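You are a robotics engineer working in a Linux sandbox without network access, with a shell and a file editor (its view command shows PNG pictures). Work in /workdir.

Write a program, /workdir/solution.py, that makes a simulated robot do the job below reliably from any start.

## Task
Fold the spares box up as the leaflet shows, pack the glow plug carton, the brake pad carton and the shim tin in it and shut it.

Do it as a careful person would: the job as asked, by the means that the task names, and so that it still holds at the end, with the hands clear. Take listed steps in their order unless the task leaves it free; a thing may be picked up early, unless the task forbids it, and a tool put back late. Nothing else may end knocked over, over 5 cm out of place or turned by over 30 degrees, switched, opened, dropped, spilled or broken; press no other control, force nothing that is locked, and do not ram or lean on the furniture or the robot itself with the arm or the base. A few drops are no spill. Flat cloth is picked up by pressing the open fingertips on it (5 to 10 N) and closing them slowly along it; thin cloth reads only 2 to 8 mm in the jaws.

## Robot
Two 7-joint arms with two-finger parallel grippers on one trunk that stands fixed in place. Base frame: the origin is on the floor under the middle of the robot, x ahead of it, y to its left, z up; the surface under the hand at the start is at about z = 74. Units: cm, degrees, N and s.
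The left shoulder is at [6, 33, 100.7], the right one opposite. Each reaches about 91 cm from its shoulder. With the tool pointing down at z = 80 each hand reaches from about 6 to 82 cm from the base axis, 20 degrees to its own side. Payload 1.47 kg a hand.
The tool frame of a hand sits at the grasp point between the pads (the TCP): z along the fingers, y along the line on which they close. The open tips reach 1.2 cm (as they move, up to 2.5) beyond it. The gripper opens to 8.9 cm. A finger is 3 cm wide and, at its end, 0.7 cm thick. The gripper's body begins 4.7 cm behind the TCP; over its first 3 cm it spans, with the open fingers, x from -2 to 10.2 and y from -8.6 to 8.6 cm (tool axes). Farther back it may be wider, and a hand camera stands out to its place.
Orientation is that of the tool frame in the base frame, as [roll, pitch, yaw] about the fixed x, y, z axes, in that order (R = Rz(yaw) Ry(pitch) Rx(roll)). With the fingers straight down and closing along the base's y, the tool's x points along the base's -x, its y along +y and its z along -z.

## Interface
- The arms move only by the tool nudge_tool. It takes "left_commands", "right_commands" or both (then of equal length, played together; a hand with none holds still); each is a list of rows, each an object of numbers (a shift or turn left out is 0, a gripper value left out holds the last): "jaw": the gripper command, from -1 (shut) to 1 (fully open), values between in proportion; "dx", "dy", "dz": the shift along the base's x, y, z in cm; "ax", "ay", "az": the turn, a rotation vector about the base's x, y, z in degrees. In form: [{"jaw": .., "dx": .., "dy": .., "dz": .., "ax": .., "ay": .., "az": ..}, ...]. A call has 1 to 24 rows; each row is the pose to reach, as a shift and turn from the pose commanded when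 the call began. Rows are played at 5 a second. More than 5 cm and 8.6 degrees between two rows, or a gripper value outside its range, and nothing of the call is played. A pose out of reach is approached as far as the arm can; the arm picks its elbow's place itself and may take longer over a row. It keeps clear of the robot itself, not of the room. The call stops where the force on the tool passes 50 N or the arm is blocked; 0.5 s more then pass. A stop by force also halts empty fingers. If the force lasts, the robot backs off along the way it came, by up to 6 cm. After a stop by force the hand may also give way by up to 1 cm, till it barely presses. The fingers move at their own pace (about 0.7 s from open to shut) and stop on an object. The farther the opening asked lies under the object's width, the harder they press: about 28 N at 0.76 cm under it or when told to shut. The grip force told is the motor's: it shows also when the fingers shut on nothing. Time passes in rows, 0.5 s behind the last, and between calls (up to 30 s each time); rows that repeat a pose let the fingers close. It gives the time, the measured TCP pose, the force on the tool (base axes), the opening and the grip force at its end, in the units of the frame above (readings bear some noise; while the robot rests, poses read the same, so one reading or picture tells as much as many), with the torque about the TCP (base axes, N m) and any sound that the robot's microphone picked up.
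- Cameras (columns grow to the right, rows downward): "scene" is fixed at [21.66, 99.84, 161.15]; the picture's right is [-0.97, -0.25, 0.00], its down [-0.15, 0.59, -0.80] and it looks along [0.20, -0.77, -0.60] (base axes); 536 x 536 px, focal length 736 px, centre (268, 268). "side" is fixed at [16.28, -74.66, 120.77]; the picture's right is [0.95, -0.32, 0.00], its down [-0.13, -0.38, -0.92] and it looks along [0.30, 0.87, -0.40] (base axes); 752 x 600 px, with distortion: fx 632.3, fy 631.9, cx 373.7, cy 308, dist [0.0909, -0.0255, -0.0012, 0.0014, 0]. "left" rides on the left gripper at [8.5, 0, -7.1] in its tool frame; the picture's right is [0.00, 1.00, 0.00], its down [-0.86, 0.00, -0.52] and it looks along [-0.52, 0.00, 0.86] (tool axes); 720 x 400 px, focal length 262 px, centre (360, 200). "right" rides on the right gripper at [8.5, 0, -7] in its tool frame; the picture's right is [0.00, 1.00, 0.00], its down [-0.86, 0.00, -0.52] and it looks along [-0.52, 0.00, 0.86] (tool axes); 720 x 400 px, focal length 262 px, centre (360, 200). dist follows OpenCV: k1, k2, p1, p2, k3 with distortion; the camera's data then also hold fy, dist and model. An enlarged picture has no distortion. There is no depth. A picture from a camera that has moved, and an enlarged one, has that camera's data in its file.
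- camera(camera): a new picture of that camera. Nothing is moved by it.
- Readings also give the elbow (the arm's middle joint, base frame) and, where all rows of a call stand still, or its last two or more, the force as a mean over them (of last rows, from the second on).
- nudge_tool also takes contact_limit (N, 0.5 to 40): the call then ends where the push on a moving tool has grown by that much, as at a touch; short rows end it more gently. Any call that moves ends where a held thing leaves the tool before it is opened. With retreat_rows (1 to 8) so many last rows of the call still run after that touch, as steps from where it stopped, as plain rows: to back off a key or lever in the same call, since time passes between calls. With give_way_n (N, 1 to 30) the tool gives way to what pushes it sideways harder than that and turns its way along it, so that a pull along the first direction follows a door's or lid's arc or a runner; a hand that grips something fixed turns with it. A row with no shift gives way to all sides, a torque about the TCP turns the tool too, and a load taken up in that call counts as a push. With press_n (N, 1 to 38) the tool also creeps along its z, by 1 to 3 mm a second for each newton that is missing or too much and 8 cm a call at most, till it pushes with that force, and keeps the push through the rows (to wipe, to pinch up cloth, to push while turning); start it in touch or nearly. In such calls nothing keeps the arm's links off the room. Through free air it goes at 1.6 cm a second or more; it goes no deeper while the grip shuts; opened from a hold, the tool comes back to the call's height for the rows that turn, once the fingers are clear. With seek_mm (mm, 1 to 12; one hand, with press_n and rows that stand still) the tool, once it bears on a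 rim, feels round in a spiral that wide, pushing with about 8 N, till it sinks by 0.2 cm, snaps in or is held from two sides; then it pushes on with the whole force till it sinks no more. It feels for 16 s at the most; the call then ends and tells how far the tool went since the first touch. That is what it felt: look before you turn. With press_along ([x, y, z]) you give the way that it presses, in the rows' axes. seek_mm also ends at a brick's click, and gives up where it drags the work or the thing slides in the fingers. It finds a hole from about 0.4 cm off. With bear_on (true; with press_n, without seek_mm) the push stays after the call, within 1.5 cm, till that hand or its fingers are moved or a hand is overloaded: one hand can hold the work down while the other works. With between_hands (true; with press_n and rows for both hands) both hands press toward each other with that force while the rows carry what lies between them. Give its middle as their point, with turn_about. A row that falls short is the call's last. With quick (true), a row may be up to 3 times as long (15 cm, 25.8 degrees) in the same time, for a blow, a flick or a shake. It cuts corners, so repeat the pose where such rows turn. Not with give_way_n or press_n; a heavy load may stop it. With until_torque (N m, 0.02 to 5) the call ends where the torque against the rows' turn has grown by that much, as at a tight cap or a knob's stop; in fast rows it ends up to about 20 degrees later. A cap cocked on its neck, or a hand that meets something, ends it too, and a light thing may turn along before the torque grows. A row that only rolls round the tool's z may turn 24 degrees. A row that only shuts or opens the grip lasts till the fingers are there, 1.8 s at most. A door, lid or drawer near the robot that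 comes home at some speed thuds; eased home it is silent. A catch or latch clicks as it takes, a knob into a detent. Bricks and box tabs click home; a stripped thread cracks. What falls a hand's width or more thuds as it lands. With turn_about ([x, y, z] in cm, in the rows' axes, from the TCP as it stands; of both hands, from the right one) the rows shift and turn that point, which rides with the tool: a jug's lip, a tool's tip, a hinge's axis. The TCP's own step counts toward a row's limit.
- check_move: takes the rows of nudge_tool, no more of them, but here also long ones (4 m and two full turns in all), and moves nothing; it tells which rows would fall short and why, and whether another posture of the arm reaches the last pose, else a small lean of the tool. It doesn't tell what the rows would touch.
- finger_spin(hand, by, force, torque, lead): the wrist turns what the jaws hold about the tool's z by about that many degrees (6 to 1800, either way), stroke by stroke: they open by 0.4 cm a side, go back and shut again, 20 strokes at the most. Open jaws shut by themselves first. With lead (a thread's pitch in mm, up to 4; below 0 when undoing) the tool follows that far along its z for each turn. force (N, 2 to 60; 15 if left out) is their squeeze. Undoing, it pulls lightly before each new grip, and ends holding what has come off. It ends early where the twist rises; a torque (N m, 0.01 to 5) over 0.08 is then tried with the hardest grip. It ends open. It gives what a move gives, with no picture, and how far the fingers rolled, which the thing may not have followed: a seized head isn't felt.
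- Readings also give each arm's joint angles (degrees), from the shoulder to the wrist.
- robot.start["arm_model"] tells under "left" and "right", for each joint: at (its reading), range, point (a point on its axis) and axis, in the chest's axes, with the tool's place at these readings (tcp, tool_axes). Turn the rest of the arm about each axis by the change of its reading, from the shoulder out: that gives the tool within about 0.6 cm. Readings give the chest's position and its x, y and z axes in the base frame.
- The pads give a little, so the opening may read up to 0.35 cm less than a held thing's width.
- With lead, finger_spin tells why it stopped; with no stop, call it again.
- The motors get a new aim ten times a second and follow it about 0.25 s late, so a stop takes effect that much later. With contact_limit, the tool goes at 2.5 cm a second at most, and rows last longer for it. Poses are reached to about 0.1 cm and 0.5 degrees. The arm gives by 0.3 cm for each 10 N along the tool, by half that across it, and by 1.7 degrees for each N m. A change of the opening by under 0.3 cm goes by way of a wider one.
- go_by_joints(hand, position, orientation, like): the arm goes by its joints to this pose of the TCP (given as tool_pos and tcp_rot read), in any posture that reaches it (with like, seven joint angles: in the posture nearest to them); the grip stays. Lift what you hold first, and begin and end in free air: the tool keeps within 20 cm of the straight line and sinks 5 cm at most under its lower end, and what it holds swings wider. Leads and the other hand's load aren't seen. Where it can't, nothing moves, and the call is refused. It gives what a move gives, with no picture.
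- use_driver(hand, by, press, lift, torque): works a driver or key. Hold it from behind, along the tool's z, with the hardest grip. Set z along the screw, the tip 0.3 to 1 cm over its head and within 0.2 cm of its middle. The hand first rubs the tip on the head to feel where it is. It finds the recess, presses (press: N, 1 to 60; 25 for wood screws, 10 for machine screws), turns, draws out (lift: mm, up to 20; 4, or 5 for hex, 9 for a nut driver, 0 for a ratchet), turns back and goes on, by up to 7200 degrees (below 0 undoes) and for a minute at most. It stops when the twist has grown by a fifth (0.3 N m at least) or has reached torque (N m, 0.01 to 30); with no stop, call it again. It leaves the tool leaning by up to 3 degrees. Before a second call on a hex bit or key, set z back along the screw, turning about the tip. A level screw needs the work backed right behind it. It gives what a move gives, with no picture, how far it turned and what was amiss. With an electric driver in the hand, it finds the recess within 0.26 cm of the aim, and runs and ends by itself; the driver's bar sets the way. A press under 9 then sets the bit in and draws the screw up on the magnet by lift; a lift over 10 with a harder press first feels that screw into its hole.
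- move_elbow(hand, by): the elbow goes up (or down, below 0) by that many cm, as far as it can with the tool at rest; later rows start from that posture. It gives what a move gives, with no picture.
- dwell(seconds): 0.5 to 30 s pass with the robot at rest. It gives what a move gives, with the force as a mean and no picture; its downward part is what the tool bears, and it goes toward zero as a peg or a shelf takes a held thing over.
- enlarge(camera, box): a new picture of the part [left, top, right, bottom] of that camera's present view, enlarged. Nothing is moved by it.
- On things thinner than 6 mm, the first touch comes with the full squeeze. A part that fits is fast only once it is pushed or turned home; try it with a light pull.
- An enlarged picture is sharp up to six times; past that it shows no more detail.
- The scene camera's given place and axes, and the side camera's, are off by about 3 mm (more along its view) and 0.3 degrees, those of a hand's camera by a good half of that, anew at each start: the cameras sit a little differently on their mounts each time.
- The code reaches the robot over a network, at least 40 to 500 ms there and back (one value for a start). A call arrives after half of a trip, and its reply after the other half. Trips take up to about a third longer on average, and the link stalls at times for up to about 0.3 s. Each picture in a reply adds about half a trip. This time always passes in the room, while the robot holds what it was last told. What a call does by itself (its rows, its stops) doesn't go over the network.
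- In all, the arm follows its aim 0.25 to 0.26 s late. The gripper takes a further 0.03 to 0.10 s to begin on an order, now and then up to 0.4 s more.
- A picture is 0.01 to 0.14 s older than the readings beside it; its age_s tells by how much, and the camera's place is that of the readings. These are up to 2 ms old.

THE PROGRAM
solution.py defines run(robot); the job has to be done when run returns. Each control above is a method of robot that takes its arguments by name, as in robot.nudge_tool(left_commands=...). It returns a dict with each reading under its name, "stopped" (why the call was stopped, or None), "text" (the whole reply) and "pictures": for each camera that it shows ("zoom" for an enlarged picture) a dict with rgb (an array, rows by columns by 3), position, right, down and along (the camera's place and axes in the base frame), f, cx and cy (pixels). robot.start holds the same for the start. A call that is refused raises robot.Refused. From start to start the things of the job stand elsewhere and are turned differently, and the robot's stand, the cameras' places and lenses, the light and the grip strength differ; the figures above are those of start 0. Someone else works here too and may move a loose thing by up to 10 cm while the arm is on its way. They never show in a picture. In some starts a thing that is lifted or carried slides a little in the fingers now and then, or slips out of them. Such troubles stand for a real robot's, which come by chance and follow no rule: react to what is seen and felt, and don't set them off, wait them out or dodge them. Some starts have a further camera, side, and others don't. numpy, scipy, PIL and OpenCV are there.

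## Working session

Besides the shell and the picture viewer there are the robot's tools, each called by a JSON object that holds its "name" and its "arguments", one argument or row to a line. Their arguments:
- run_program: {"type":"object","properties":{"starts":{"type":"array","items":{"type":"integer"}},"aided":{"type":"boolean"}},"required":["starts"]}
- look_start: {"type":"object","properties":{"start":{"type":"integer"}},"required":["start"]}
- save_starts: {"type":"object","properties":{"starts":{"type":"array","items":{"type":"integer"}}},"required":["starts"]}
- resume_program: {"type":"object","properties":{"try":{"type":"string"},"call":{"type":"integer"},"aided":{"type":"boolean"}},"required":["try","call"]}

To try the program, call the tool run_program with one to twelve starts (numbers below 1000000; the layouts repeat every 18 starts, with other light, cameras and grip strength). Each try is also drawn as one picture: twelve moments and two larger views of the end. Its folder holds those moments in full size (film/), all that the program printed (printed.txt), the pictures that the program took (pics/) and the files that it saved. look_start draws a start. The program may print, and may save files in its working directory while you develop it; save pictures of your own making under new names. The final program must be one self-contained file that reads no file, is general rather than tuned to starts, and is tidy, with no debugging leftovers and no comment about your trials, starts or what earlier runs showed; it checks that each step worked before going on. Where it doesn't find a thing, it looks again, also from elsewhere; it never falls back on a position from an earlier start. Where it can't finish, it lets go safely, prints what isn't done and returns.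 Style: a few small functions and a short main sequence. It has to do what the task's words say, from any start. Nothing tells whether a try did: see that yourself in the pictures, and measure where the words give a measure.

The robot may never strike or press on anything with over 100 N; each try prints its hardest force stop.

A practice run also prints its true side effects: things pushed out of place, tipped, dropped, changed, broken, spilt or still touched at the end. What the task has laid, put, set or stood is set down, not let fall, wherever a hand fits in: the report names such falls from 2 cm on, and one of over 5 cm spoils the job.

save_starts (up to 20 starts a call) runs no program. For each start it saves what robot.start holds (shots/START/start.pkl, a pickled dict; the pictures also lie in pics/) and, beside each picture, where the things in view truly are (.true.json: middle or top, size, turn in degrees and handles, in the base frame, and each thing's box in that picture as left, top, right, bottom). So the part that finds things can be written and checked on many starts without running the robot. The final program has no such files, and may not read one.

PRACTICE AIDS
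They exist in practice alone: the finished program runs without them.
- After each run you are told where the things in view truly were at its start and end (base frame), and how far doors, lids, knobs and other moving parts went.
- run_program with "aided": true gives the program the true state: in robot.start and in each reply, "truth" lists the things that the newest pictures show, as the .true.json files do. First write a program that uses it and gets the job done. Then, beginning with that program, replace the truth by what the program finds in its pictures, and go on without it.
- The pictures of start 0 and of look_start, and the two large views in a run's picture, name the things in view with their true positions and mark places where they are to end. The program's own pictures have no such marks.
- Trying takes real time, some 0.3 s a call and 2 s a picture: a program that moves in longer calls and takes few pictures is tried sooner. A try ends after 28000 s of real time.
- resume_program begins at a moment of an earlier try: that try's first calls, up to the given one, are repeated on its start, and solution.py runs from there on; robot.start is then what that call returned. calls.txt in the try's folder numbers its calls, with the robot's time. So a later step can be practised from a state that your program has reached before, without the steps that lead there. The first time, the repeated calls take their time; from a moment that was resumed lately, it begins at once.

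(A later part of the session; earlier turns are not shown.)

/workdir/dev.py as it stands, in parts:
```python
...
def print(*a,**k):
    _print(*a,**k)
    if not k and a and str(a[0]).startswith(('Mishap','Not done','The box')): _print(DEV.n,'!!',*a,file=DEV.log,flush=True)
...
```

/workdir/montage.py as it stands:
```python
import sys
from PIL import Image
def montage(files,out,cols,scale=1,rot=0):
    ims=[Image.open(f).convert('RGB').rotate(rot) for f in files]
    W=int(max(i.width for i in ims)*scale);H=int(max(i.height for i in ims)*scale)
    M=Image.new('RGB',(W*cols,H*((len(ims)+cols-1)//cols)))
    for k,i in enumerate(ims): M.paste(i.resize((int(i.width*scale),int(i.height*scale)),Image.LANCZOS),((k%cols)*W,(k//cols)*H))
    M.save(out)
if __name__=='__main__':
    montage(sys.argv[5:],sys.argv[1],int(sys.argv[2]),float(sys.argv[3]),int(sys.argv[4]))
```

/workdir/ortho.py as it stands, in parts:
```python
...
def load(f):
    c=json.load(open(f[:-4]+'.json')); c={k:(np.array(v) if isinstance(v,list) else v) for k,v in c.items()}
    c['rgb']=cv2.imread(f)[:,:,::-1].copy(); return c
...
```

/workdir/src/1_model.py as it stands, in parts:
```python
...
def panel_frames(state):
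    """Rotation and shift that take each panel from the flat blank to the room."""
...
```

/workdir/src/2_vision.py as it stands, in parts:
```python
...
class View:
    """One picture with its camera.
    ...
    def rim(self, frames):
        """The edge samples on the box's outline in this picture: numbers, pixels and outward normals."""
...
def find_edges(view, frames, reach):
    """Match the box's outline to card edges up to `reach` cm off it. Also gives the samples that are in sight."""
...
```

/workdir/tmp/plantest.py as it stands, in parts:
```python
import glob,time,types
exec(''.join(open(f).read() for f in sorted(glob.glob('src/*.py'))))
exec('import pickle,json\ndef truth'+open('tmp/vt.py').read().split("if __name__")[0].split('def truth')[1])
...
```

```bash
cd /workdir; cat > brief.sh <<'EOF'
#!/bin/bash
# brief.sh RUNPREFIX : one-screen digest per start
for d in runs/$1*; do echo "#### $d"; grep -E "^==|!!|passed its limit|blocked|short by|Error|END" $d/log.txt | sed -E 's/^== ([a-z_]+) \[(.*)\] call ([0-9]+).*/\1@\3/' | cut -c1-170 | awk '/@[0-9]+$/{printf "%s ",$0; n=1; next}{if(n)print ""; n=0; print}END{print ""}'; done
EOF
chmod +x brief.sh; ./brief.sh 047
```

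```text
#### runs/047_start0
hold_down@6 raise_side@16 hold_down@33 raise_side@44 fold_ears@62 
64 pinch_ear l(1.1,2.8,1.1)F(-1,1,2) r(9.9,-7.8,2.4)F(-1,1,-2) RB=4  STOP:row 12 (left hand): the force on the tool passed its limit at 50
64 !! Mishap: stopped in row 12 (left hand): the force on the tool passed its limit at 50 N (the readings are from after the stop); the commanded pose is now the measured
hold_down@68 fold_ears@78 hold_down@91 fold_ears@102 
131 !! Mishap: the left ears do not stay in
hold_down@135 
145 !! Mishap: the box is not where it was
hold_down@149 
159 !! Mishap: the box is not where it was
161 !! Not done: fold the tray, raise the back wall, pack the spares, bring the box round, shut the lid
END real 446s LS=88 LF=1 LB=2 RS=87 RF=90 RB=91

#### runs/047_start1
hold_down@7 raise_side@17 hold_down@34 raise_side@45 fold_ears@63 hold_down@76 fold_ears@87 lock_front@108 
122 stand_front r(-18.8,-0.0,3.4)    right hand out of reach, approached as far as the arm can: row 1 (row 1: the arm would meet the robot's body; short by 1.0 cm and 0.0
122 !! Mishap: a place is out of reach
123 let_go l(2.5,6.0,5.2) r(-19.5,-0.1,9.5)  box(35.6, 22.1, -29.0, 0)   right hand out of reach, approached as far as the arm can: row 5 (row 5: the arm would meet the o
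123 !! Mishap: a place is out of reach
124 let_go l(2.4,6.7,6.3) r(-19.5,-0.1,9.5)    right hand out of reach, approached as far as the arm can: row 1 (row 1: the arm would meet the other arm; short by 1.4 cm 
124 !! Mishap: a place is out of reach
125 let_go l(2.4,7.5,7.5) r(-19.5,-0.1,9.5)    right hand out of reach, approached as far as the arm can: row 1 (row 1: the arm would meet the other arm; short by 1.4 cm 
125 !! Mishap: a place is out of reach
126 let_go l(2.5,8.3,8.4) r(-19.5,-0.1,9.5)    right hand out of reach, approached as far as the arm can: row 1 (row 1: the arm would meet the other arm; short by 1.3 cm 
126 !! Mishap: a place is out of reach
127 let_go l(2.5,9.0,9.5) r(-19.5,-0.1,9.5)    right hand out of reach, approached as far as the arm can: row 1 (row 1: the arm would meet the other arm; short by 1.4 cm 
127 !! Mishap: a place is out of reach
128 let_go l(2.7,9.7,10.7) r(-19.5,-0.1,9.5)    right hand out of reach, approached as far as the arm can: row 1 (row 1: the arm would meet the other arm; short by 1.4 cm
128 !! Mishap: a place is out of reach
129 let_go l(2.6,10.3,11.7) r(-19.5,-0.1,9.5)    right hand out of reach, approached as far as the arm can: row 1 (row 1: the arm would meet the other arm; short by 1.2 c
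129 !! Mishap: a place is out of reach
129 !! Not done: fold the tray, raise the back wall, pack the spares, bring the box round, shut the lid
END real 391s RS=84 RF=92 RB=95 LS=86 LF=91 LB=90 WT=23 IW=5

#### runs/047_start10
hold_down@7 raise_side@17 hold_down@34 raise_side@45 fold_ears@65 
67 pinch_ear l(1.2,2.5,1.1)F(-0,2,3) r(10.0,-8.1,2.6) RB=1  FAR70 STOP:row 12 (left hand): the force on the tool passed its limit at 50
67 !! Mishap: stopped in row 12 (left hand): the force on the tool passed its limit at 50 N (the readings are from after the stop); the commanded pose is now the measured
69 attempt l(1.1,7.1,15.9) r(9.8,-8.1,15.3)   FAR70  right hand out of reach, approached as far as the arm can: row 3 (row 3: joint 1 at its end (1 is at the shoulder); s
69 !! Mishap: a place is out of reach
70 let_go l(1.0,7.7,16.6)w0.01 r(9.7,-8.0,16.0)w5.53   FAR70  right hand out of reach, approached as far as the arm can: row 1 (row 1: joint 1 at its end (1 is at the sho
70 !! Mishap: a place is out of reach
71 let_go l(1.0,8.4,17.8)w0.01 r(9.7,-8.2,16.8)w5.53   FAR70  right hand out of reach, approached as far as the arm can: row 2 (row 2: joint 1 at its end (1 is at the sho
hold_down@74 fold_ears@84 
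86 pinch_ear l(1.1,2.5,1.1)F(-0,1,3) r(9.8,-8.0,2.5) RB=5  FAR71 STOP:row 12 (left hand): the force on the tool passed its limit at 50
86 !! Mishap: stopped in row 12 (left hand): the force on the tool passed its limit at 50 N (the readings are from after the stop); the commanded pose is now the measured
88 stand_back l(0.9,7.0,14.8) r(9.7,-8.1,14.7)   FAR72  right hand out of reach, approached as far as the arm can: row 2 (row 2: joint 1 at its end (1 is at the shoulder)
88 !! Mishap: a place is out of reach
89 let_go l(0.9,8.1,16.5)w0.01 r(9.6,-8.1,16.0)w5.47   FAR71  right hand out of reach, approached as far as the arm can: row 2 (row 2: joint 1 at its end (1 is at the sho
89 !! Mishap: a place is out of reach
90 let_go l(0.9,8.6,17.1)w0.01 r(9.5,-8.1,16.5)w5.47   FAR70  right hand out of reach, approached as far as the arm can: row 1 (row 1: joint 1 at its end (1 is at the sho
91 let_go l(0.9,9.1,18.0)w0.01 r(9.5,-8.4,17.0)w5.47   FAR70  right hand out of reach, approached as far as the arm can: row 1 (row 1: joint 1 at its end (1 is at the sho
92 stand_back l(1.1,9.1,20.0)w0.01 r(9.4,-8.4,17.6)w5.47   FAR71  right hand out of reach, approached as far as the arm can: row 1 (row 1: joint 1 at its end (1 is at the
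92 !! Mishap: a place is out of reach
93 let_go l(1.0,9.7,20.7)w0.01 r(9.3,-8.4,18.2)w5.47   FAR70  right hand out of reach, approached as far as the arm can: row 1 (row 1: joint 1 at its end (1 is at the sho
95 stand_back l(1.0,10.4,21.9)w0.01 r(9.1,-8.6,19.5)w5.47   FAR71  right hand out of reach, approached as far as the arm can: row 1 (row 1: joint 1 at its end (1 is at th
95 !! Mishap: a place is out of reach
95 !! Not done: fold the tray, raise the back wall, pack the spares, bring the box round, shut the lid
END real 260s LS=87 LF=-12 LB=-12 RS=86 RF=-11 RB=5

#### runs/047_start13
hold_down@6 raise_side@16 
31 look_over_side l(-2.0,6.3,14.7)w8.89    left hand out of reach, approached as far as the arm can: row 6 (row 6: the arm would meet the other arm; short by 1.5 cm and 6
31 !! Mishap: a place is out of reach
hold_down@35 raise_side@45 fold_ears@64 hold_down@77 fold_ears@88 
99 look_over_side l(-6.1,6.3,13.1)w8.04    left hand out of reach, approached as far as the arm can: row 4 (row 4: the arm would meet the other arm; short by 1.9 cm and 8
99 !! Mishap: a place is out of reach
hold_down@103 fold_ears@113 
114 look_over_side l(-1.9,6.8,14.5)w8.04    left hand out of reach, approached as far as the arm can: row 5 (row 5: the arm would meet the robot's body; short by 1.9 cm a
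114 !! Mishap: a place is out of reach
hold_down@118 fold_ears@128 
129 look_over_side l(-1.3,6.7,14.6)w8.04    left hand out of reach, approached as far as the arm can: row 5 (row 5: the arm would meet the other arm; short by 1.8 cm and 
129 !! Mishap: a place is out of reach
131 !! Not done: fold the tray, raise the back wall, pack the spares, bring the box round, shut the lid
END real 337s LS=86 LF=4 LB=0 RS=87 RF=91 RB=89

#### runs/047_start17
hold_down@7 raise_side@17 hold_down@34 raise_side@45 fold_ears@64 hold_down@98 
109 !! Mishap: the box is not where it was
hold_down@113 
123 !! Mishap: the box is not where it was
hold_down@127 
137 !! Mishap: the box is not where it was
hold_down@141 
151 !! Mishap: the box is not where it was
154 !! Not done: fold the tray, raise the back wall, pack the spares, bring the box round, shut the lid
END real 417s LS=87 LF=-13 LB=-13 RS=85 RF=92 RB=93

#### runs/047_start8
hold_down@7 raise_side@17 hold_down@35 raise_side@46 fold_ears@65 
72 pinch_ear l(-9.6,7.6,2.2) r(1.2,-2.6,1.0)F(-1,-1,4) LF=3  STOP:row 12 (right hand): the force on the tool passed its limit at 5
72 !! Mishap: stopped in row 12 (right hand): the force on the tool passed its limit at 50 N (the readings are from after the stop); the commanded pose is now the measure
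hold_down@76 fold_ears@86 hold_down@102 fold_ears@113 lock_front@139 
154 stand_front l(3.7,2.7,1.0)F(1,-1,2) r(-9.9,0.5,4.2)F(-2,-0,-1) LS=31 LF=68 FW=64 WT=1 IW=31 BW=0 box(45.5, -1.0, -30.0, 0)  STOP:row 12 (right hand): the force on the
154 !! Mishap: stopped in row 12 (right hand): the force on the tool passed its limit at 50 N (the readings are from after the stop); the commanded pose is now the measur
hold_down@158 raise_side@168 
184 overfold_side l(2.7,7.9,3.3) r(1.1,-2.7,1.0)F(-0,-3,7) LS=80 FW=9 box(45.4, -3.7, -35.0, 0)  STOP:row 17 (left hand): the force on the tool passed its limit at 53
184 !! Mishap: stopped in row 17 (left hand): the force on the tool passed its limit at 53 N (the readings are from after the stop); the commanded pose is now the measure
hold_down@188 raise_side@198 
214 overfold_side l(2.7,7.9,3.3)F(-0,1,-2) r(1.2,-2.5,1.0)F(-2,-2,6) LS=67 box(43.8, -7.0, -36.0, 0)  STOP:row 17 (left hand): the force on the tool passed its limit at 5
214 !! Mishap: stopped in row 17 (left hand): the force on the tool passed its limit at 51 N (the readings are from after the stop); the commanded pose is now the measure
216 !! Not done: fold the tray, raise the back wall, pack the spares, bring the box round, shut the lid
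END real 711s RS=85 RF=93 RB=90 LS=62 LF=29 LB=92 WT=1 IW=31 BW=0 FW=11
```

```bash
cd /workdir && sed -n '/^== fold_ears.*call 62/,$p' runs/047_start0/log.txt | cut -c1-170 | head -90
```

```text
== fold_ears ['right'] call 62 t=123.0
63 pinch_ear r(10.1,-13.4,6.9)w5.44   
64 pinch_ear l(1.1,2.8,1.1)F(-1,1,2) r(9.9,-7.8,2.4)F(-1,1,-2) RB=4  STOP:row 12 (left hand): the force on the tool passed its limit at 50
64 !! Mishap: stopped in row 12 (left hand): the force on the tool passed its limit at 50 N (the readings are from after the stop); the commanded pose is now the measured
65 let_go l(1.0,7.4,7.5) r(10.1,-7.9,10.4)   
66 attempt l(3.9,10.3,20.6)w8.88 r(3.9,-10.5,20.6)w8.86   
68 LOOK7 err(-0.11,0.06,0.2) LS=86/87 RS=87/87 FW=2/1 WT=-1/0 IW=-1/0 agree [0.96, 0.95] 0.3s
== hold_down ['left', 1] call 68 t=135.3
69 hold_down l(1.0,2.4,7.2)w0.02 r(6.1,-14.1,9.0)   
71 LOOK8 err(-0.11,0.07,0.3)  agree [0.86, 0.89] 0.2s
  spares glow err(-0.15,0.10,1) brak err(-0.10,0.09,-1) shim err(-0.93,-0.23,-68)
72 hold_down l(0.9,2.4,2.5)   
73 hold_down l(0.9,2.4,1.1)   STOP:row 5 (left hand): the force on the tool changed by as much as w
74 hold_down l(1.0,2.4,1.0)F(-5,3,16)   
75 hold_down l(1.0,2.4,1.0)F(-6,5,31)   
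76 hold_down l(1.0,2.4,1.0)F(-3,1,31)   
78 LOOK9 err(-0.10,0.03,0.2)  agree [0.79, 0.8] 0.2s
== fold_ears ['right'] call 78 t=147.9
79 pinch_ear r(10.5,-14.0,7.2)w5.52   
80 pinch_ear r(7.1,-7.3,1.5) RS=91 RB=116  
81 pinch_ear r(4.9,-7.3,1.4)w1.41 RS=87 RB=164  
82 pinch_ear   
83 pinch_ear r(9.8,-7.6,7.0)w5.49 RS=86 RB=91  
84 pinch_ear r(-10.2,-14.1,6.8)   
85 pinch_ear r(-7.1,-7.1,1.3) RS=91 RF=112  
86 pinch_ear r(-4.8,-7.2,1.5)w1.71 RS=87 RF=159  
87 pinch_ear RS=89 RF=162  
88 pinch_ear r(-9.6,-7.4,7.2)w5.50 RS=87 RF=90  
89 look_over_side r(-3.0,-5.8,15.3)w8.88   
91 LOOK10 err(0.07,0.04,0.1) RS=86/87 agree [0.92, 0.94] 0.2s
  ear right back ear 94
  ear right front ear 86
== hold_down ['right', 3.4] call 91 t=173.2
92 release l(0.2,3.2,2.6)  box(41.9, -2.9, 4.0, 0)  
93 hold_down l(6.1,13.8,9.2)w8.85 r(3.6,-2.6,7.1)w0.01   
95 LOOK11 err(-0.03,-0.03,0.0)  agree [0.67, 0.92] 0.2s
  spares glow err(-0.34,0.14,2) brak err(-0.29,-0.00,-1) shim err(-0.93,-0.23,-68)
96 hold_down r(3.6,-2.5,2.5)   
97 hold_down r(3.6,-2.6,1.1)   STOP:row 5 (right hand): the force on the tool changed by as much as 
98 hold_down r(3.6,-2.6,1.0)F(-5,-3,18)   
99 hold_down r(3.6,-2.5,1.0)F(-7,-2,32)   
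100 hold_down r(3.6,-2.5,1.0)F(-2,0,31)   
102 LOOK12 err(-0.10,-0.08,0.2)  agree [0.72, 0.88] 0.2s
== fold_ears ['left'] call 102 t=187.6
103 pinch_ear l(10.5,13.7,7.3)w5.52   
104 pinch_ear l(7.1,7.1,1.6) LB=0  
105 pinch_ear l(5.0,6.9,1.5)w1.45 LS=98  
106 pinch_ear   
107 pinch_ear l(9.7,7.2,7.4)w5.42 LS=87  
108 pinch_ear l(-10.6,13.5,7.0)   
109 pinch_ear l(-6.8,7.0,1.5) LF=1  
110 pinch_ear l(-4.9,6.9,1.6)w1.43 LS=93  
111 pinch_ear   
112 pinch_ear l(-9.7,7.2,7.2)w5.52 LS=88  
113 look_over_side l(-3.0,5.3,15.7)w8.88   
115 LOOK13 err(-0.08,0.03,0.3) LS=87/88 agree [0.94, 0.64] 0.2s
  ear left back ear 0
  ear left front ear 114
116 pinch_ear l(10.3,13.7,7.4)w5.49   
117 pinch_ear l(7.0,7.0,1.6)   
118 pinch_ear l(4.8,6.9,1.6)w1.24 LS=96  
119 pinch_ear LS=94  
120 pinch_ear l(9.7,7.3,7.4)w5.46 LS=88  
121 look_over_side l(-3.2,5.4,15.9)w8.87   
123 LOOK14 err(-0.04,-0.02,0.3) LS=87/88 agree [0.94, 0.65] 0.2s
  ear left back ear 0
  ear left front ear 114
124 pinch_ear l(10.4,13.7,7.1)w5.52   
125 pinch_ear l(7.0,7.1,1.7) LB=2  
126 pinch_ear l(4.9,7.0,1.6)w1.13 LS=98  
127 pinch_ear   
128 pinch_ear l(9.5,7.3,7.3)w5.50 LS=88  
129 look_over_side l(-2.8,5.5,15.7)w8.87   
131 LOOK15 err(-0.07,0.08,0.4) LS=87/88 agree [0.94, 0.67] 0.2s
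  ear left back ear 0
  ear left front ear 114
131 !! Mishap: the left ears do not stay in
132 let_go l(-4.4,5.4,18.5) r(2.9,-7.3,6.3)  box(41.7, -3.6, 4.0, 0)  
133 attempt l(3.8,10.4,20.4) r(4.0,-10.5,20.4)w8.88   
135 LOOK16 err(-0.06,0.05,0.2) LS=87/87 RS=87/87 FW=2/0 WT=54/-0 IW=9/1 agree [0.96, 0.89] 0.4s
== hold_down ['right', 3.4] call 135 t=248.6
136 hold_down l(5.7,13.9,9.0) r(3.5,-2.7,6.8)w0.00   
138 LOOK17 err(-0.07,-0.00,0.3)  agree [0.39, 0.87] 0.2s
  spares glow err(-0.24,0.09,1) brak err(-0.16,-0.06,-0) shim err(-0.93,-0.23,-68)
139 hold_down r(3.6,-2.8,2.2)   
140 hold_down r(3.6,-2.7,1.1)F(1,-0,2)   STOP:row 5 (right hand): the force on the tool changed by as much as 
141 hold_down r(3.6,-2.7,1.0)F(-3,-3,17)   
142 hold_down r(3.6,-2.7,1.0)F(-6,-3,32)   
143 hold_down r(3.6,-2.7,1.0)F(-1,1,31)   
145 LOOK18 err(-0.17,-0.10,0.3)  agree [0.44, 0.83] 1.1s
```

```bash
cd /workdir && grep -h "out of reach, appr" runs/047_start13/log.txt | head -2; grep -A12 -E "^(122|123) " runs/047_start1/calls.txt | head -5; grep LOOK runs/047_start17/log.txt | cut -c1-150; ls runs/047_start0/film
```

```text
31 look_over_side l(-2.0,6.3,14.7)w8.89    left hand out of reach, approached as far as the arm can: row 6 (row 6: the arm would meet the other arm; short by 1.5 cm and 6.0 degrees)
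99 look_over_side l(-6.1,6.3,13.1)w8.04    left hand out of reach, approached as far as the arm can: row 4 (row 4: the arm would meet the other arm; short by 1.9 cm and 8.0 degrees)
122 271.7 s nudge_tool
123 273.7 s nudge_tool
124 274.8 s nudge_tool
125 276.0 s nudge_tool
126 277.2 s nudge_tool
10 LOOK1 err(0.07,-0.04,0.1)  agree [1.01, 1.0] 0.2s
17 LOOK2 err(0.10,-0.08,0.2)  agree [1.02, 1.01] 0.2s
34 LOOK3 err(0.05,-0.07,0.7) LS=86/87 agree [0.98, 0.93] 0.2s
38 LOOK4 err(-0.01,-0.14,0.5)  agree [0.92, 0.95] 0.2s
45 LOOK5 err(-0.00,-0.12,0.5)  agree [0.93, 0.93] 0.2s
64 LOOK6 err(-0.04,-0.09,0.1) RS=86/87 agree [0.78, 0.92] 0.2s
77 LOOK7 err(-0.21,-0.30,0.4) RS=87/87 agree [0.62, 0.94] 0.2s
90 LOOK8 err(-0.11,-0.25,0.3) RS=86/86 agree [0.71, 0.92] 0.2s
98 LOOK9 err(-0.12,-0.15,0.3) RS=84/85 agree [0.86, 0.92] 0.3s
102 LOOK10 err(0.10,-0.15,0.1)  agree [0.43, 0.92] 0.2s
109 LOOK11 err(-0.10,-0.25,0.1)  agree [0.39, 0.66] 1.2s
113 LOOK12 err(0.03,-0.07,0.1) LS=86/87 RS=85/85 FW=-3/0 WT=25/0 IW=-19/1 agree [0.99, 0.94] 0.4s
116 LOOK13 err(0.08,-0.07,0.2)  agree [0.43, 0.93] 0.2s
123 LOOK14 err(-0.12,-0.17,0.2)  agree [0.38, 0.86] 1.2s
127 LOOK15 err(0.01,-0.07,0.1) LS=86/87 RS=85/85 FW=3/0 WT=-23/0 IW=24/1 agree [1.0, 0.93] 0.4s
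130 LOOK16 err(0.07,-0.08,0.1)  agree [0.46, 0.92] 0.1s
137 LOOK17 err(-0.03,-0.18,0.1)  agree [0.39, 0.73] 0.7s
141 LOOK18 err(0.06,-0.10,0.1) LS=86/87 RS=85/85 FW=2/0 WT=-8/0 IW=8/1 agree [1.0, 0.93] 0.4s
144 LOOK19 err(0.12,-0.11,0.1)  agree [0.42, 0.92] 0.2s
151 LOOK20 err(0.02,-0.11,0.1)  agree [0.39, 0.79] 1.2s
00_0s.png
01_25s.png
02_42s.png
03_64s.png
04_80s.png
05_98s.png
06_126s.png
07_153s.png
08_182s.png
09_205s.png
10_249s.png
11_289s.png
```

```bash
cd /workdir && grep -E "^(6[2-6]|10[2-7]) " runs/047_start0/calls.txt; ls runs/047_start0/pics | tr '\n' ' ' | sed 's/[0-9]*_[a-z]*.json//g' | cut -c1-900; diff <(sed -n '/^def pinch_ear/,/^def ear_angle/p' tmp/src_045/5_tray.py) <(sed -n '/^def pinch_ear/,/^def ear_angle/p' src/5_tray.py); python3 -c "
from PIL import Image
a=Image.open('runs/047_start0/film/06_126s.png'); print(a.size); a.crop((150,170,420,400)).resize((810,690),Image.LANCZOS).save('tmp/a.png')"
```

```text
62 123.3 s camera
63 125.9 s nudge_tool
64 128.8 s nudge_tool
65 130.7 s nudge_tool
66 135.3 s nudge_tool
102 187.8 s camera
103 189.4 s nudge_tool
104 192.8 s nudge_tool
105 195.3 s nudge_tool
106 196.9 s dwell
107 198.7 s nudge_tool
 000_left.png  000_right.png  000_scene.png  000_side.png  003_left.png  004_right.png  006_left.png  007_right.png  010_left.png  011_right.png  018_left.png  019_right.png  040_left.png  041_right.png  045_left.png  046_right.png  054_left.png  055_right.png  077_left.png  078_right.png  085_left.png  086_right.png  088_left.png  089_right.png  096_left.png  097_right.png  112_left.png  113_right.png  116_left.png  117_right.png  124_left.png  125_right.png  139_left.png  140_right.png  148_left.png  149_right.png  157_left.png  158_right.png  162_left.png  163_right.png  165_left.png  166_right.png  172_left.png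  173_right.png  177_left.png  178_right.png  180_left.png  181_right.png  188_left.png  189_right.png 
15c15,16
<     arms.move(h, at(0, 5.5, clear=2), *[at(a, 5.5) for a in np.linspace(0, 115, 12)])
---
>     sweep = [at(a, 5.5, np.interp(a, [80, 115], [2.3, 1.4])) for a in np.linspace(0, 115, 12)]
>     arms.move(h, at(0, 5.5, 2.3, 2), *sweep)
(640, 400)
```

View /workdir/tmp/a.png

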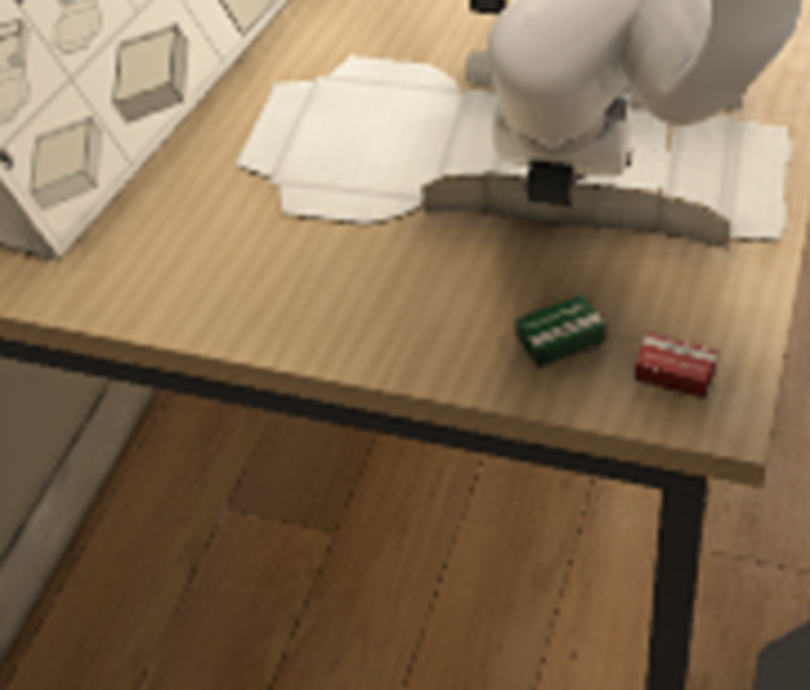

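```bash
cd /workdir && python3 - <<'EOF'
import pickle,numpy as np
np.set_printoptions(precision=2,suppress=True,linewidth=200)
st=pickle.load(open('shots/0/start.pkl','rb'))
for h in ('left','right'):
    m=st['arm_model'][h]
    for k in m: print(h,k,np.array(m[k]).tolist() if k in('at','range','tcp') else np.array(m[k]).round(2).tolist())
for s in (1,2,3,10): 
    st=pickle.load(open(f'shots/{s}/start.pkl','rb')); print(s,st['left_joint angles'],st['right_joint angles'],st['chest position'])
EOF
python3 montage.py tmp/a.png 4 0.62 0 shots/1/pics/*scene.png shots/11/pics/*scene.png shots/5/pics/*scene.png shots/12/pics/*scene.png shots/10/pics/*scene.png shots/17/pics/*scene.png shots/4/pics/*scene.png shots/14/pics/*scene.png
```

```text
left at [63.5, -23.05, -48.39, 125.0, -17.98, 71.64, -156.66]
left range [[-175.0, 175.0], [-116.0, 118.0], [-175.0, 175.0], [-3.0, 181.0], [-175.0, 175.0], [-95.0, 178.0], [-175.0, 175.0]]
left point [[6.0, 33.0, 0.0], [6.0, 33.0, 0.0], [0.88, 43.27, 26.96], [5.83, 42.15, 28.33], [38.76, 30.56, 24.54], [38.76, 30.56, 24.54], [45.74, 27.55, 14.85]]
left axis [[0.0, 0.0, -1.0], [0.9, 0.45, 0.0], [0.17, -0.35, -0.92], [0.29, 0.91, -0.29], [-0.87, 0.38, 0.31], [0.4, 0.92, 0.0], [-0.0, -0.0, 1.0]]Traceback (most recent call last):
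  File "<stdin>", line 6, in <module>
numpy._core._exceptions._UFuncOutputCastingError: Cannot cast ufunc 'multiply' output from dtype('float64') to dtype('bool') with casting rule 'same_kind'
```

View /workdir/tmp/a.png

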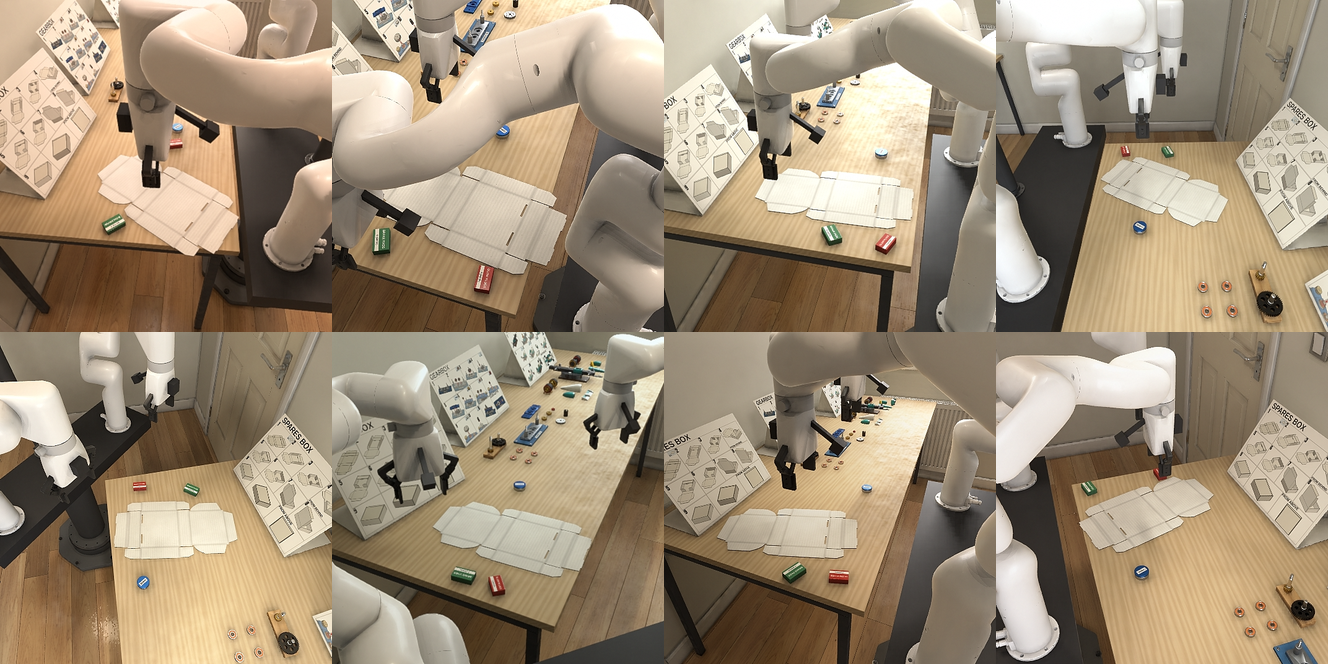

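```bash
cd /workdir && sed -n '/^== fold_ears.*call 113/,/^155 /p' runs/047_start8/log.txt | cut -c1-150 | grep -v "pinch_ear *$"; sed -n '/^== fold_ears.*call 64/,/^== hold/p' runs/047_start17/log.txt | grep -E "ear (l|r)i|LOOK|pinch_ear.*R[FB]" | cut -c1-120;  python3 - <<'EOF'
import pickle,numpy as np
st=pickle.load(open('shots/0/start.pkl','rb'))
m=st['arm_model']['right']
for k in ('at','point','axis'): print(k,np.array(m[k],float).round(2).tolist())
print(m.keys())
for s in range(0,18,2): 
    st=pickle.load(open(f'shots/{s}/start.pkl','rb')); print(s,st['left_joint angles'],st['right_joint angles'])
EOF
cat > tmp/showlook.py <<'EOF'
import glob,sys,pickle
exec(''.join(open(f).read() for f in sorted(glob.glob('src/*.py'))))
rows=[]
for f in sys.argv[1:]:
    d=pickle.load(open(f,'rb')); ims=[]
    for c,p,sp in d['pics'][:2]:
        v=View(p,d['fix'][c],d['grey'][c],sp); im=p['rgb'].copy()
        if 'after' in d:
            fr=panel_frames(d['after']); w,px,n=v.rim(fr); m=find_edges(v,fr,0.25)
            for k,q in zip(w,px): cv2.circle(im,tuple(np.round(q).astype(int)),2,(0,200,0) if k in m[0] else (255,0,0) if k in m[3] else (0,0,255),-1)
        cv2.putText(im,f[-22:]+c,(4,14),0,0.5,(255,255,0),1); ims.append(im)
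    while len(ims)<2: ims.append(ims[0]*0)
    rows.append(np.concatenate(ims,1))
cv2.imwrite('tmp/a.png',np.concatenate(rows)[...,::-1])
EOF
python3 tmp/showlook.py runs/047_start17/look11.pkl runs/047_start17/look07.pkl
```

```text
== fold_ears ['right'] call 113 t=216.8
114 pinch_ear r(10.5,-14.0,6.8)w5.53   
115 pinch_ear r(7.1,-7.2,1.4) RB=6  
116 pinch_ear r(5.0,-7.1,1.3)w1.39 RS=89  
118 pinch_ear r(9.5,-7.7,6.7)w5.46 RS=86  
119 pinch_ear r(-10.6,-13.9,6.8)   
120 pinch_ear r(-7.0,-7.1,1.2) RF=8 box(44.6, -0.2, -32.0, 0)  
121 pinch_ear r(-4.8,-7.1,1.2)w1.45   
123 pinch_ear r(-9.3,-7.3,6.8)w5.51   
124 look_over_side r(-3.1,-5.3,15.3)w8.88   
126 LOOK14 err(-0.03,-0.06,0.1) RS=85/86 agree [0.49, 0.94] 0.2s
  ear right back ear 4
  ear right front ear 8
127 pinch_ear r(10.5,-13.8,6.8)w5.48   
128 pinch_ear r(7.1,-7.2,1.2) RS=91 RB=114  
129 pinch_ear r(4.8,-7.2,1.3)w1.29 RB=164  
131 pinch_ear r(9.5,-7.4,6.7)w5.52 RS=86 RB=90  
132 pinch_ear r(-10.3,-13.9,6.8)   
133 pinch_ear r(-7.0,-7.1,1.2) RS=91 RF=117  
134 pinch_ear r(-4.8,-7.2,1.3)w1.27 RS=88 RF=166  
136 pinch_ear r(-9.5,-7.5,6.9)w5.46 RS=85 RF=93  
137 look_over_side r(-2.8,-5.4,15.4)w8.86   
139 LOOK15 err(0.01,-0.05,-0.1) RS=85/85 agree [0.87, 0.98] 0.2s
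  ear right back ear 92
  ear right front ear 90
== lock_front ['right'] call 139 t=268.0
140 lift_edge r(-17.4,0.1,2.3)w0.01   
141 lift_edge r(-17.4,0.1,0.7)   
142 lift_edge r(-17.3,-0.0,-0.1)   STOP:row 6 (right hand): the force on the tool changed by as much as 
143 lift_edge r(-17.3,0.0,-0.1)F(1,-0,3)   
144 lift_edge r(-16.9,-0.0,-0.1)F(-6,0,2)   
145 lift_edge r(-16.9,-0.0,-0.1)F(-6,1,2)   
146 lift_edge r(-16.9,-0.0,-0.1)F(-11,-1,2)   
147 lift_edge r(-14.4,-0.3,3.3)F(-13,-1,-2) LS=49 LF=7 WT=8 IW=56 box(44.6, -0.4, -32.0, 0)  
148 lift_edge r(-18.0,0.0,4.4) LS=70 WT=-0 IW=25  
150 LOOK16 err(0.09,0.05,0.4) IW=25/25 agree [0.84, 0.61] 0.2s
151 stand_front r(-18.9,0.1,4.3)   
152 stand_front r(-18.9,0.2,0.3)   
153 stand_front r(-13.7,-0.1,1.7)F(-23,-3,0) LS=44 LF=14 WT=7 IW=65 BW=3 box(45.0, -0.7, -31.0, 3)  GAP-0.5 
154 stand_front l(3.7,2.7,1.0)F(1,-1,2) r(-9.9,0.5,4.2)F(-2,-0,-1) LS=31 LF=68 FW=64 WT=1 IW=31 BW=0 box(45.5, -1.0, -30.0, 0)  STOP:row 12 (right han
154 !! Mishap: stopped in row 12 (right hand): the force on the tool passed its limit at 50 N (the readings are from after the stop); the commanded po
155 let_go l(3.2,7.0,7.6) r(-11.2,0.5,12.2) LS=44 LF=38 FW=31 box(45.8, -1.5, -30.0, 0)  
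66 pinch_ear r(7.1,-7.1,1.4) RB=3  FAR70 
71 pinch_ear r(-7.0,-7.2,1.4) RF=4 box(54.2, -4.5, 46.0, 0)  
77 LOOK7 err(-0.21,-0.30,0.4) RS=87/87 agree [0.62, 0.94] 0.2s
  ear right back ear 2
  ear right front ear 6
79 pinch_ear r(7.1,-7.4,1.5) RB=5  FAR71 
84 pinch_ear r(-6.9,-7.3,1.4) RS=90 RF=112  
85 pinch_ear r(-4.6,-7.2,1.5)w1.29 RS=88 RF=165  
87 pinch_ear r(-9.3,-7.5,7.0)w5.47 RS=86 RF=92  
90 LOOK8 err(-0.11,-0.25,0.3) RS=86/86 agree [0.71, 0.92] 0.2s
  ear right back ear 4
  ear right front ear 96
92 pinch_ear r(7.1,-7.2,1.3) RS=91 RB=117  FAR71 
93 pinch_ear r(4.7,-7.3,1.3)w1.14 RS=88 RB=169  
95 pinch_ear r(9.6,-7.4,6.8)w5.44 RS=85 RB=93  
98 LOOK9 err(-0.12,-0.15,0.3) RS=84/85 agree [0.86, 0.92] 0.3s
  ear right back ear 86
  ear right front ear 96
at [83.48, -17.54, -51.93, 122.33, -14.69, 69.33, -141.85]
point [[6.0, -33.0, 0.0], [6.0, -33.0, 0.0], [5.0, -41.77, 27.94], [9.45, -39.17, 28.91], [37.94, -19.28, 23.84], [37.94, -19.28, 23.84], [43.92, -14.59, 14.14]]
axis [[0.0, 0.0, 1.0], [-0.99, 0.11, 0.0], [-0.03, -0.3, 0.95], [-0.53, 0.82, 0.24], [0.74, 0.58, -0.35], [-0.62, 0.79, -0.0], [0.0, -0.0, -1.0]]
dict_keys(['at', 'range', 'point', 'axis', 'slides', 'tcp', 'tool_axes'])
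0 [63.5, -23.0, -48.4, 125.0, -18.0, 71.6, -156.7] [83.5, -17.5, -51.9, 122.3, -14.7, 69.3, -141.9]
2 [-26.9, 18.9, 43.3, 96.3, -13.6, 70.2, -160.5] [81.0, -29.1, -50.2, 126.8, -22.9, 74.1, -138.8]
4 [39.4, -15.9, -14.5, 120.7, -4.1, 74.8, -153.5] [83.0, -26.9, -47.7, 114.3, -19.7, 84.9, -139.6]
6 [31.6, -22.0, -18.4, 128.1, -7.1, 73.0, -163.4] [56.0, -10.9, -26.3, 112.3, -4.9, 77.5, -148.8]
8 [38.2, -21.0, -16.1, 125.8, -5.9, 74.5, -155.3] [83.3, -19.6, -51.1, 121.0, -15.9, 72.2, -141.2]
10 [72.8, -24.1, -41.3, 116.7, -15.8, 82.2, -143.8] [91.7, -37.8, -51.5, 116.5, -28.7, 89.4, -132.7]
12 [77.1, -26.6, -56.8, 122.6, -22.9, 74.0, -150.1] [62.3, -21.6, -23.1, 119.5, -8.4, 80.6, -138.0]
14 [79.1, -18.3, -59.5, 119.5, -16.6, 70.8, -153.4] [42.8, -8.3, -13.6, 113.7, -2.0, 74.3, -150.2]
16 [27.9, -2.4, 4.0, 110.0, 0.2, 72.4, -148.1] [78.5, -14.6, -61.1, 120.9, -13.9, 66.9, -156.3]
```

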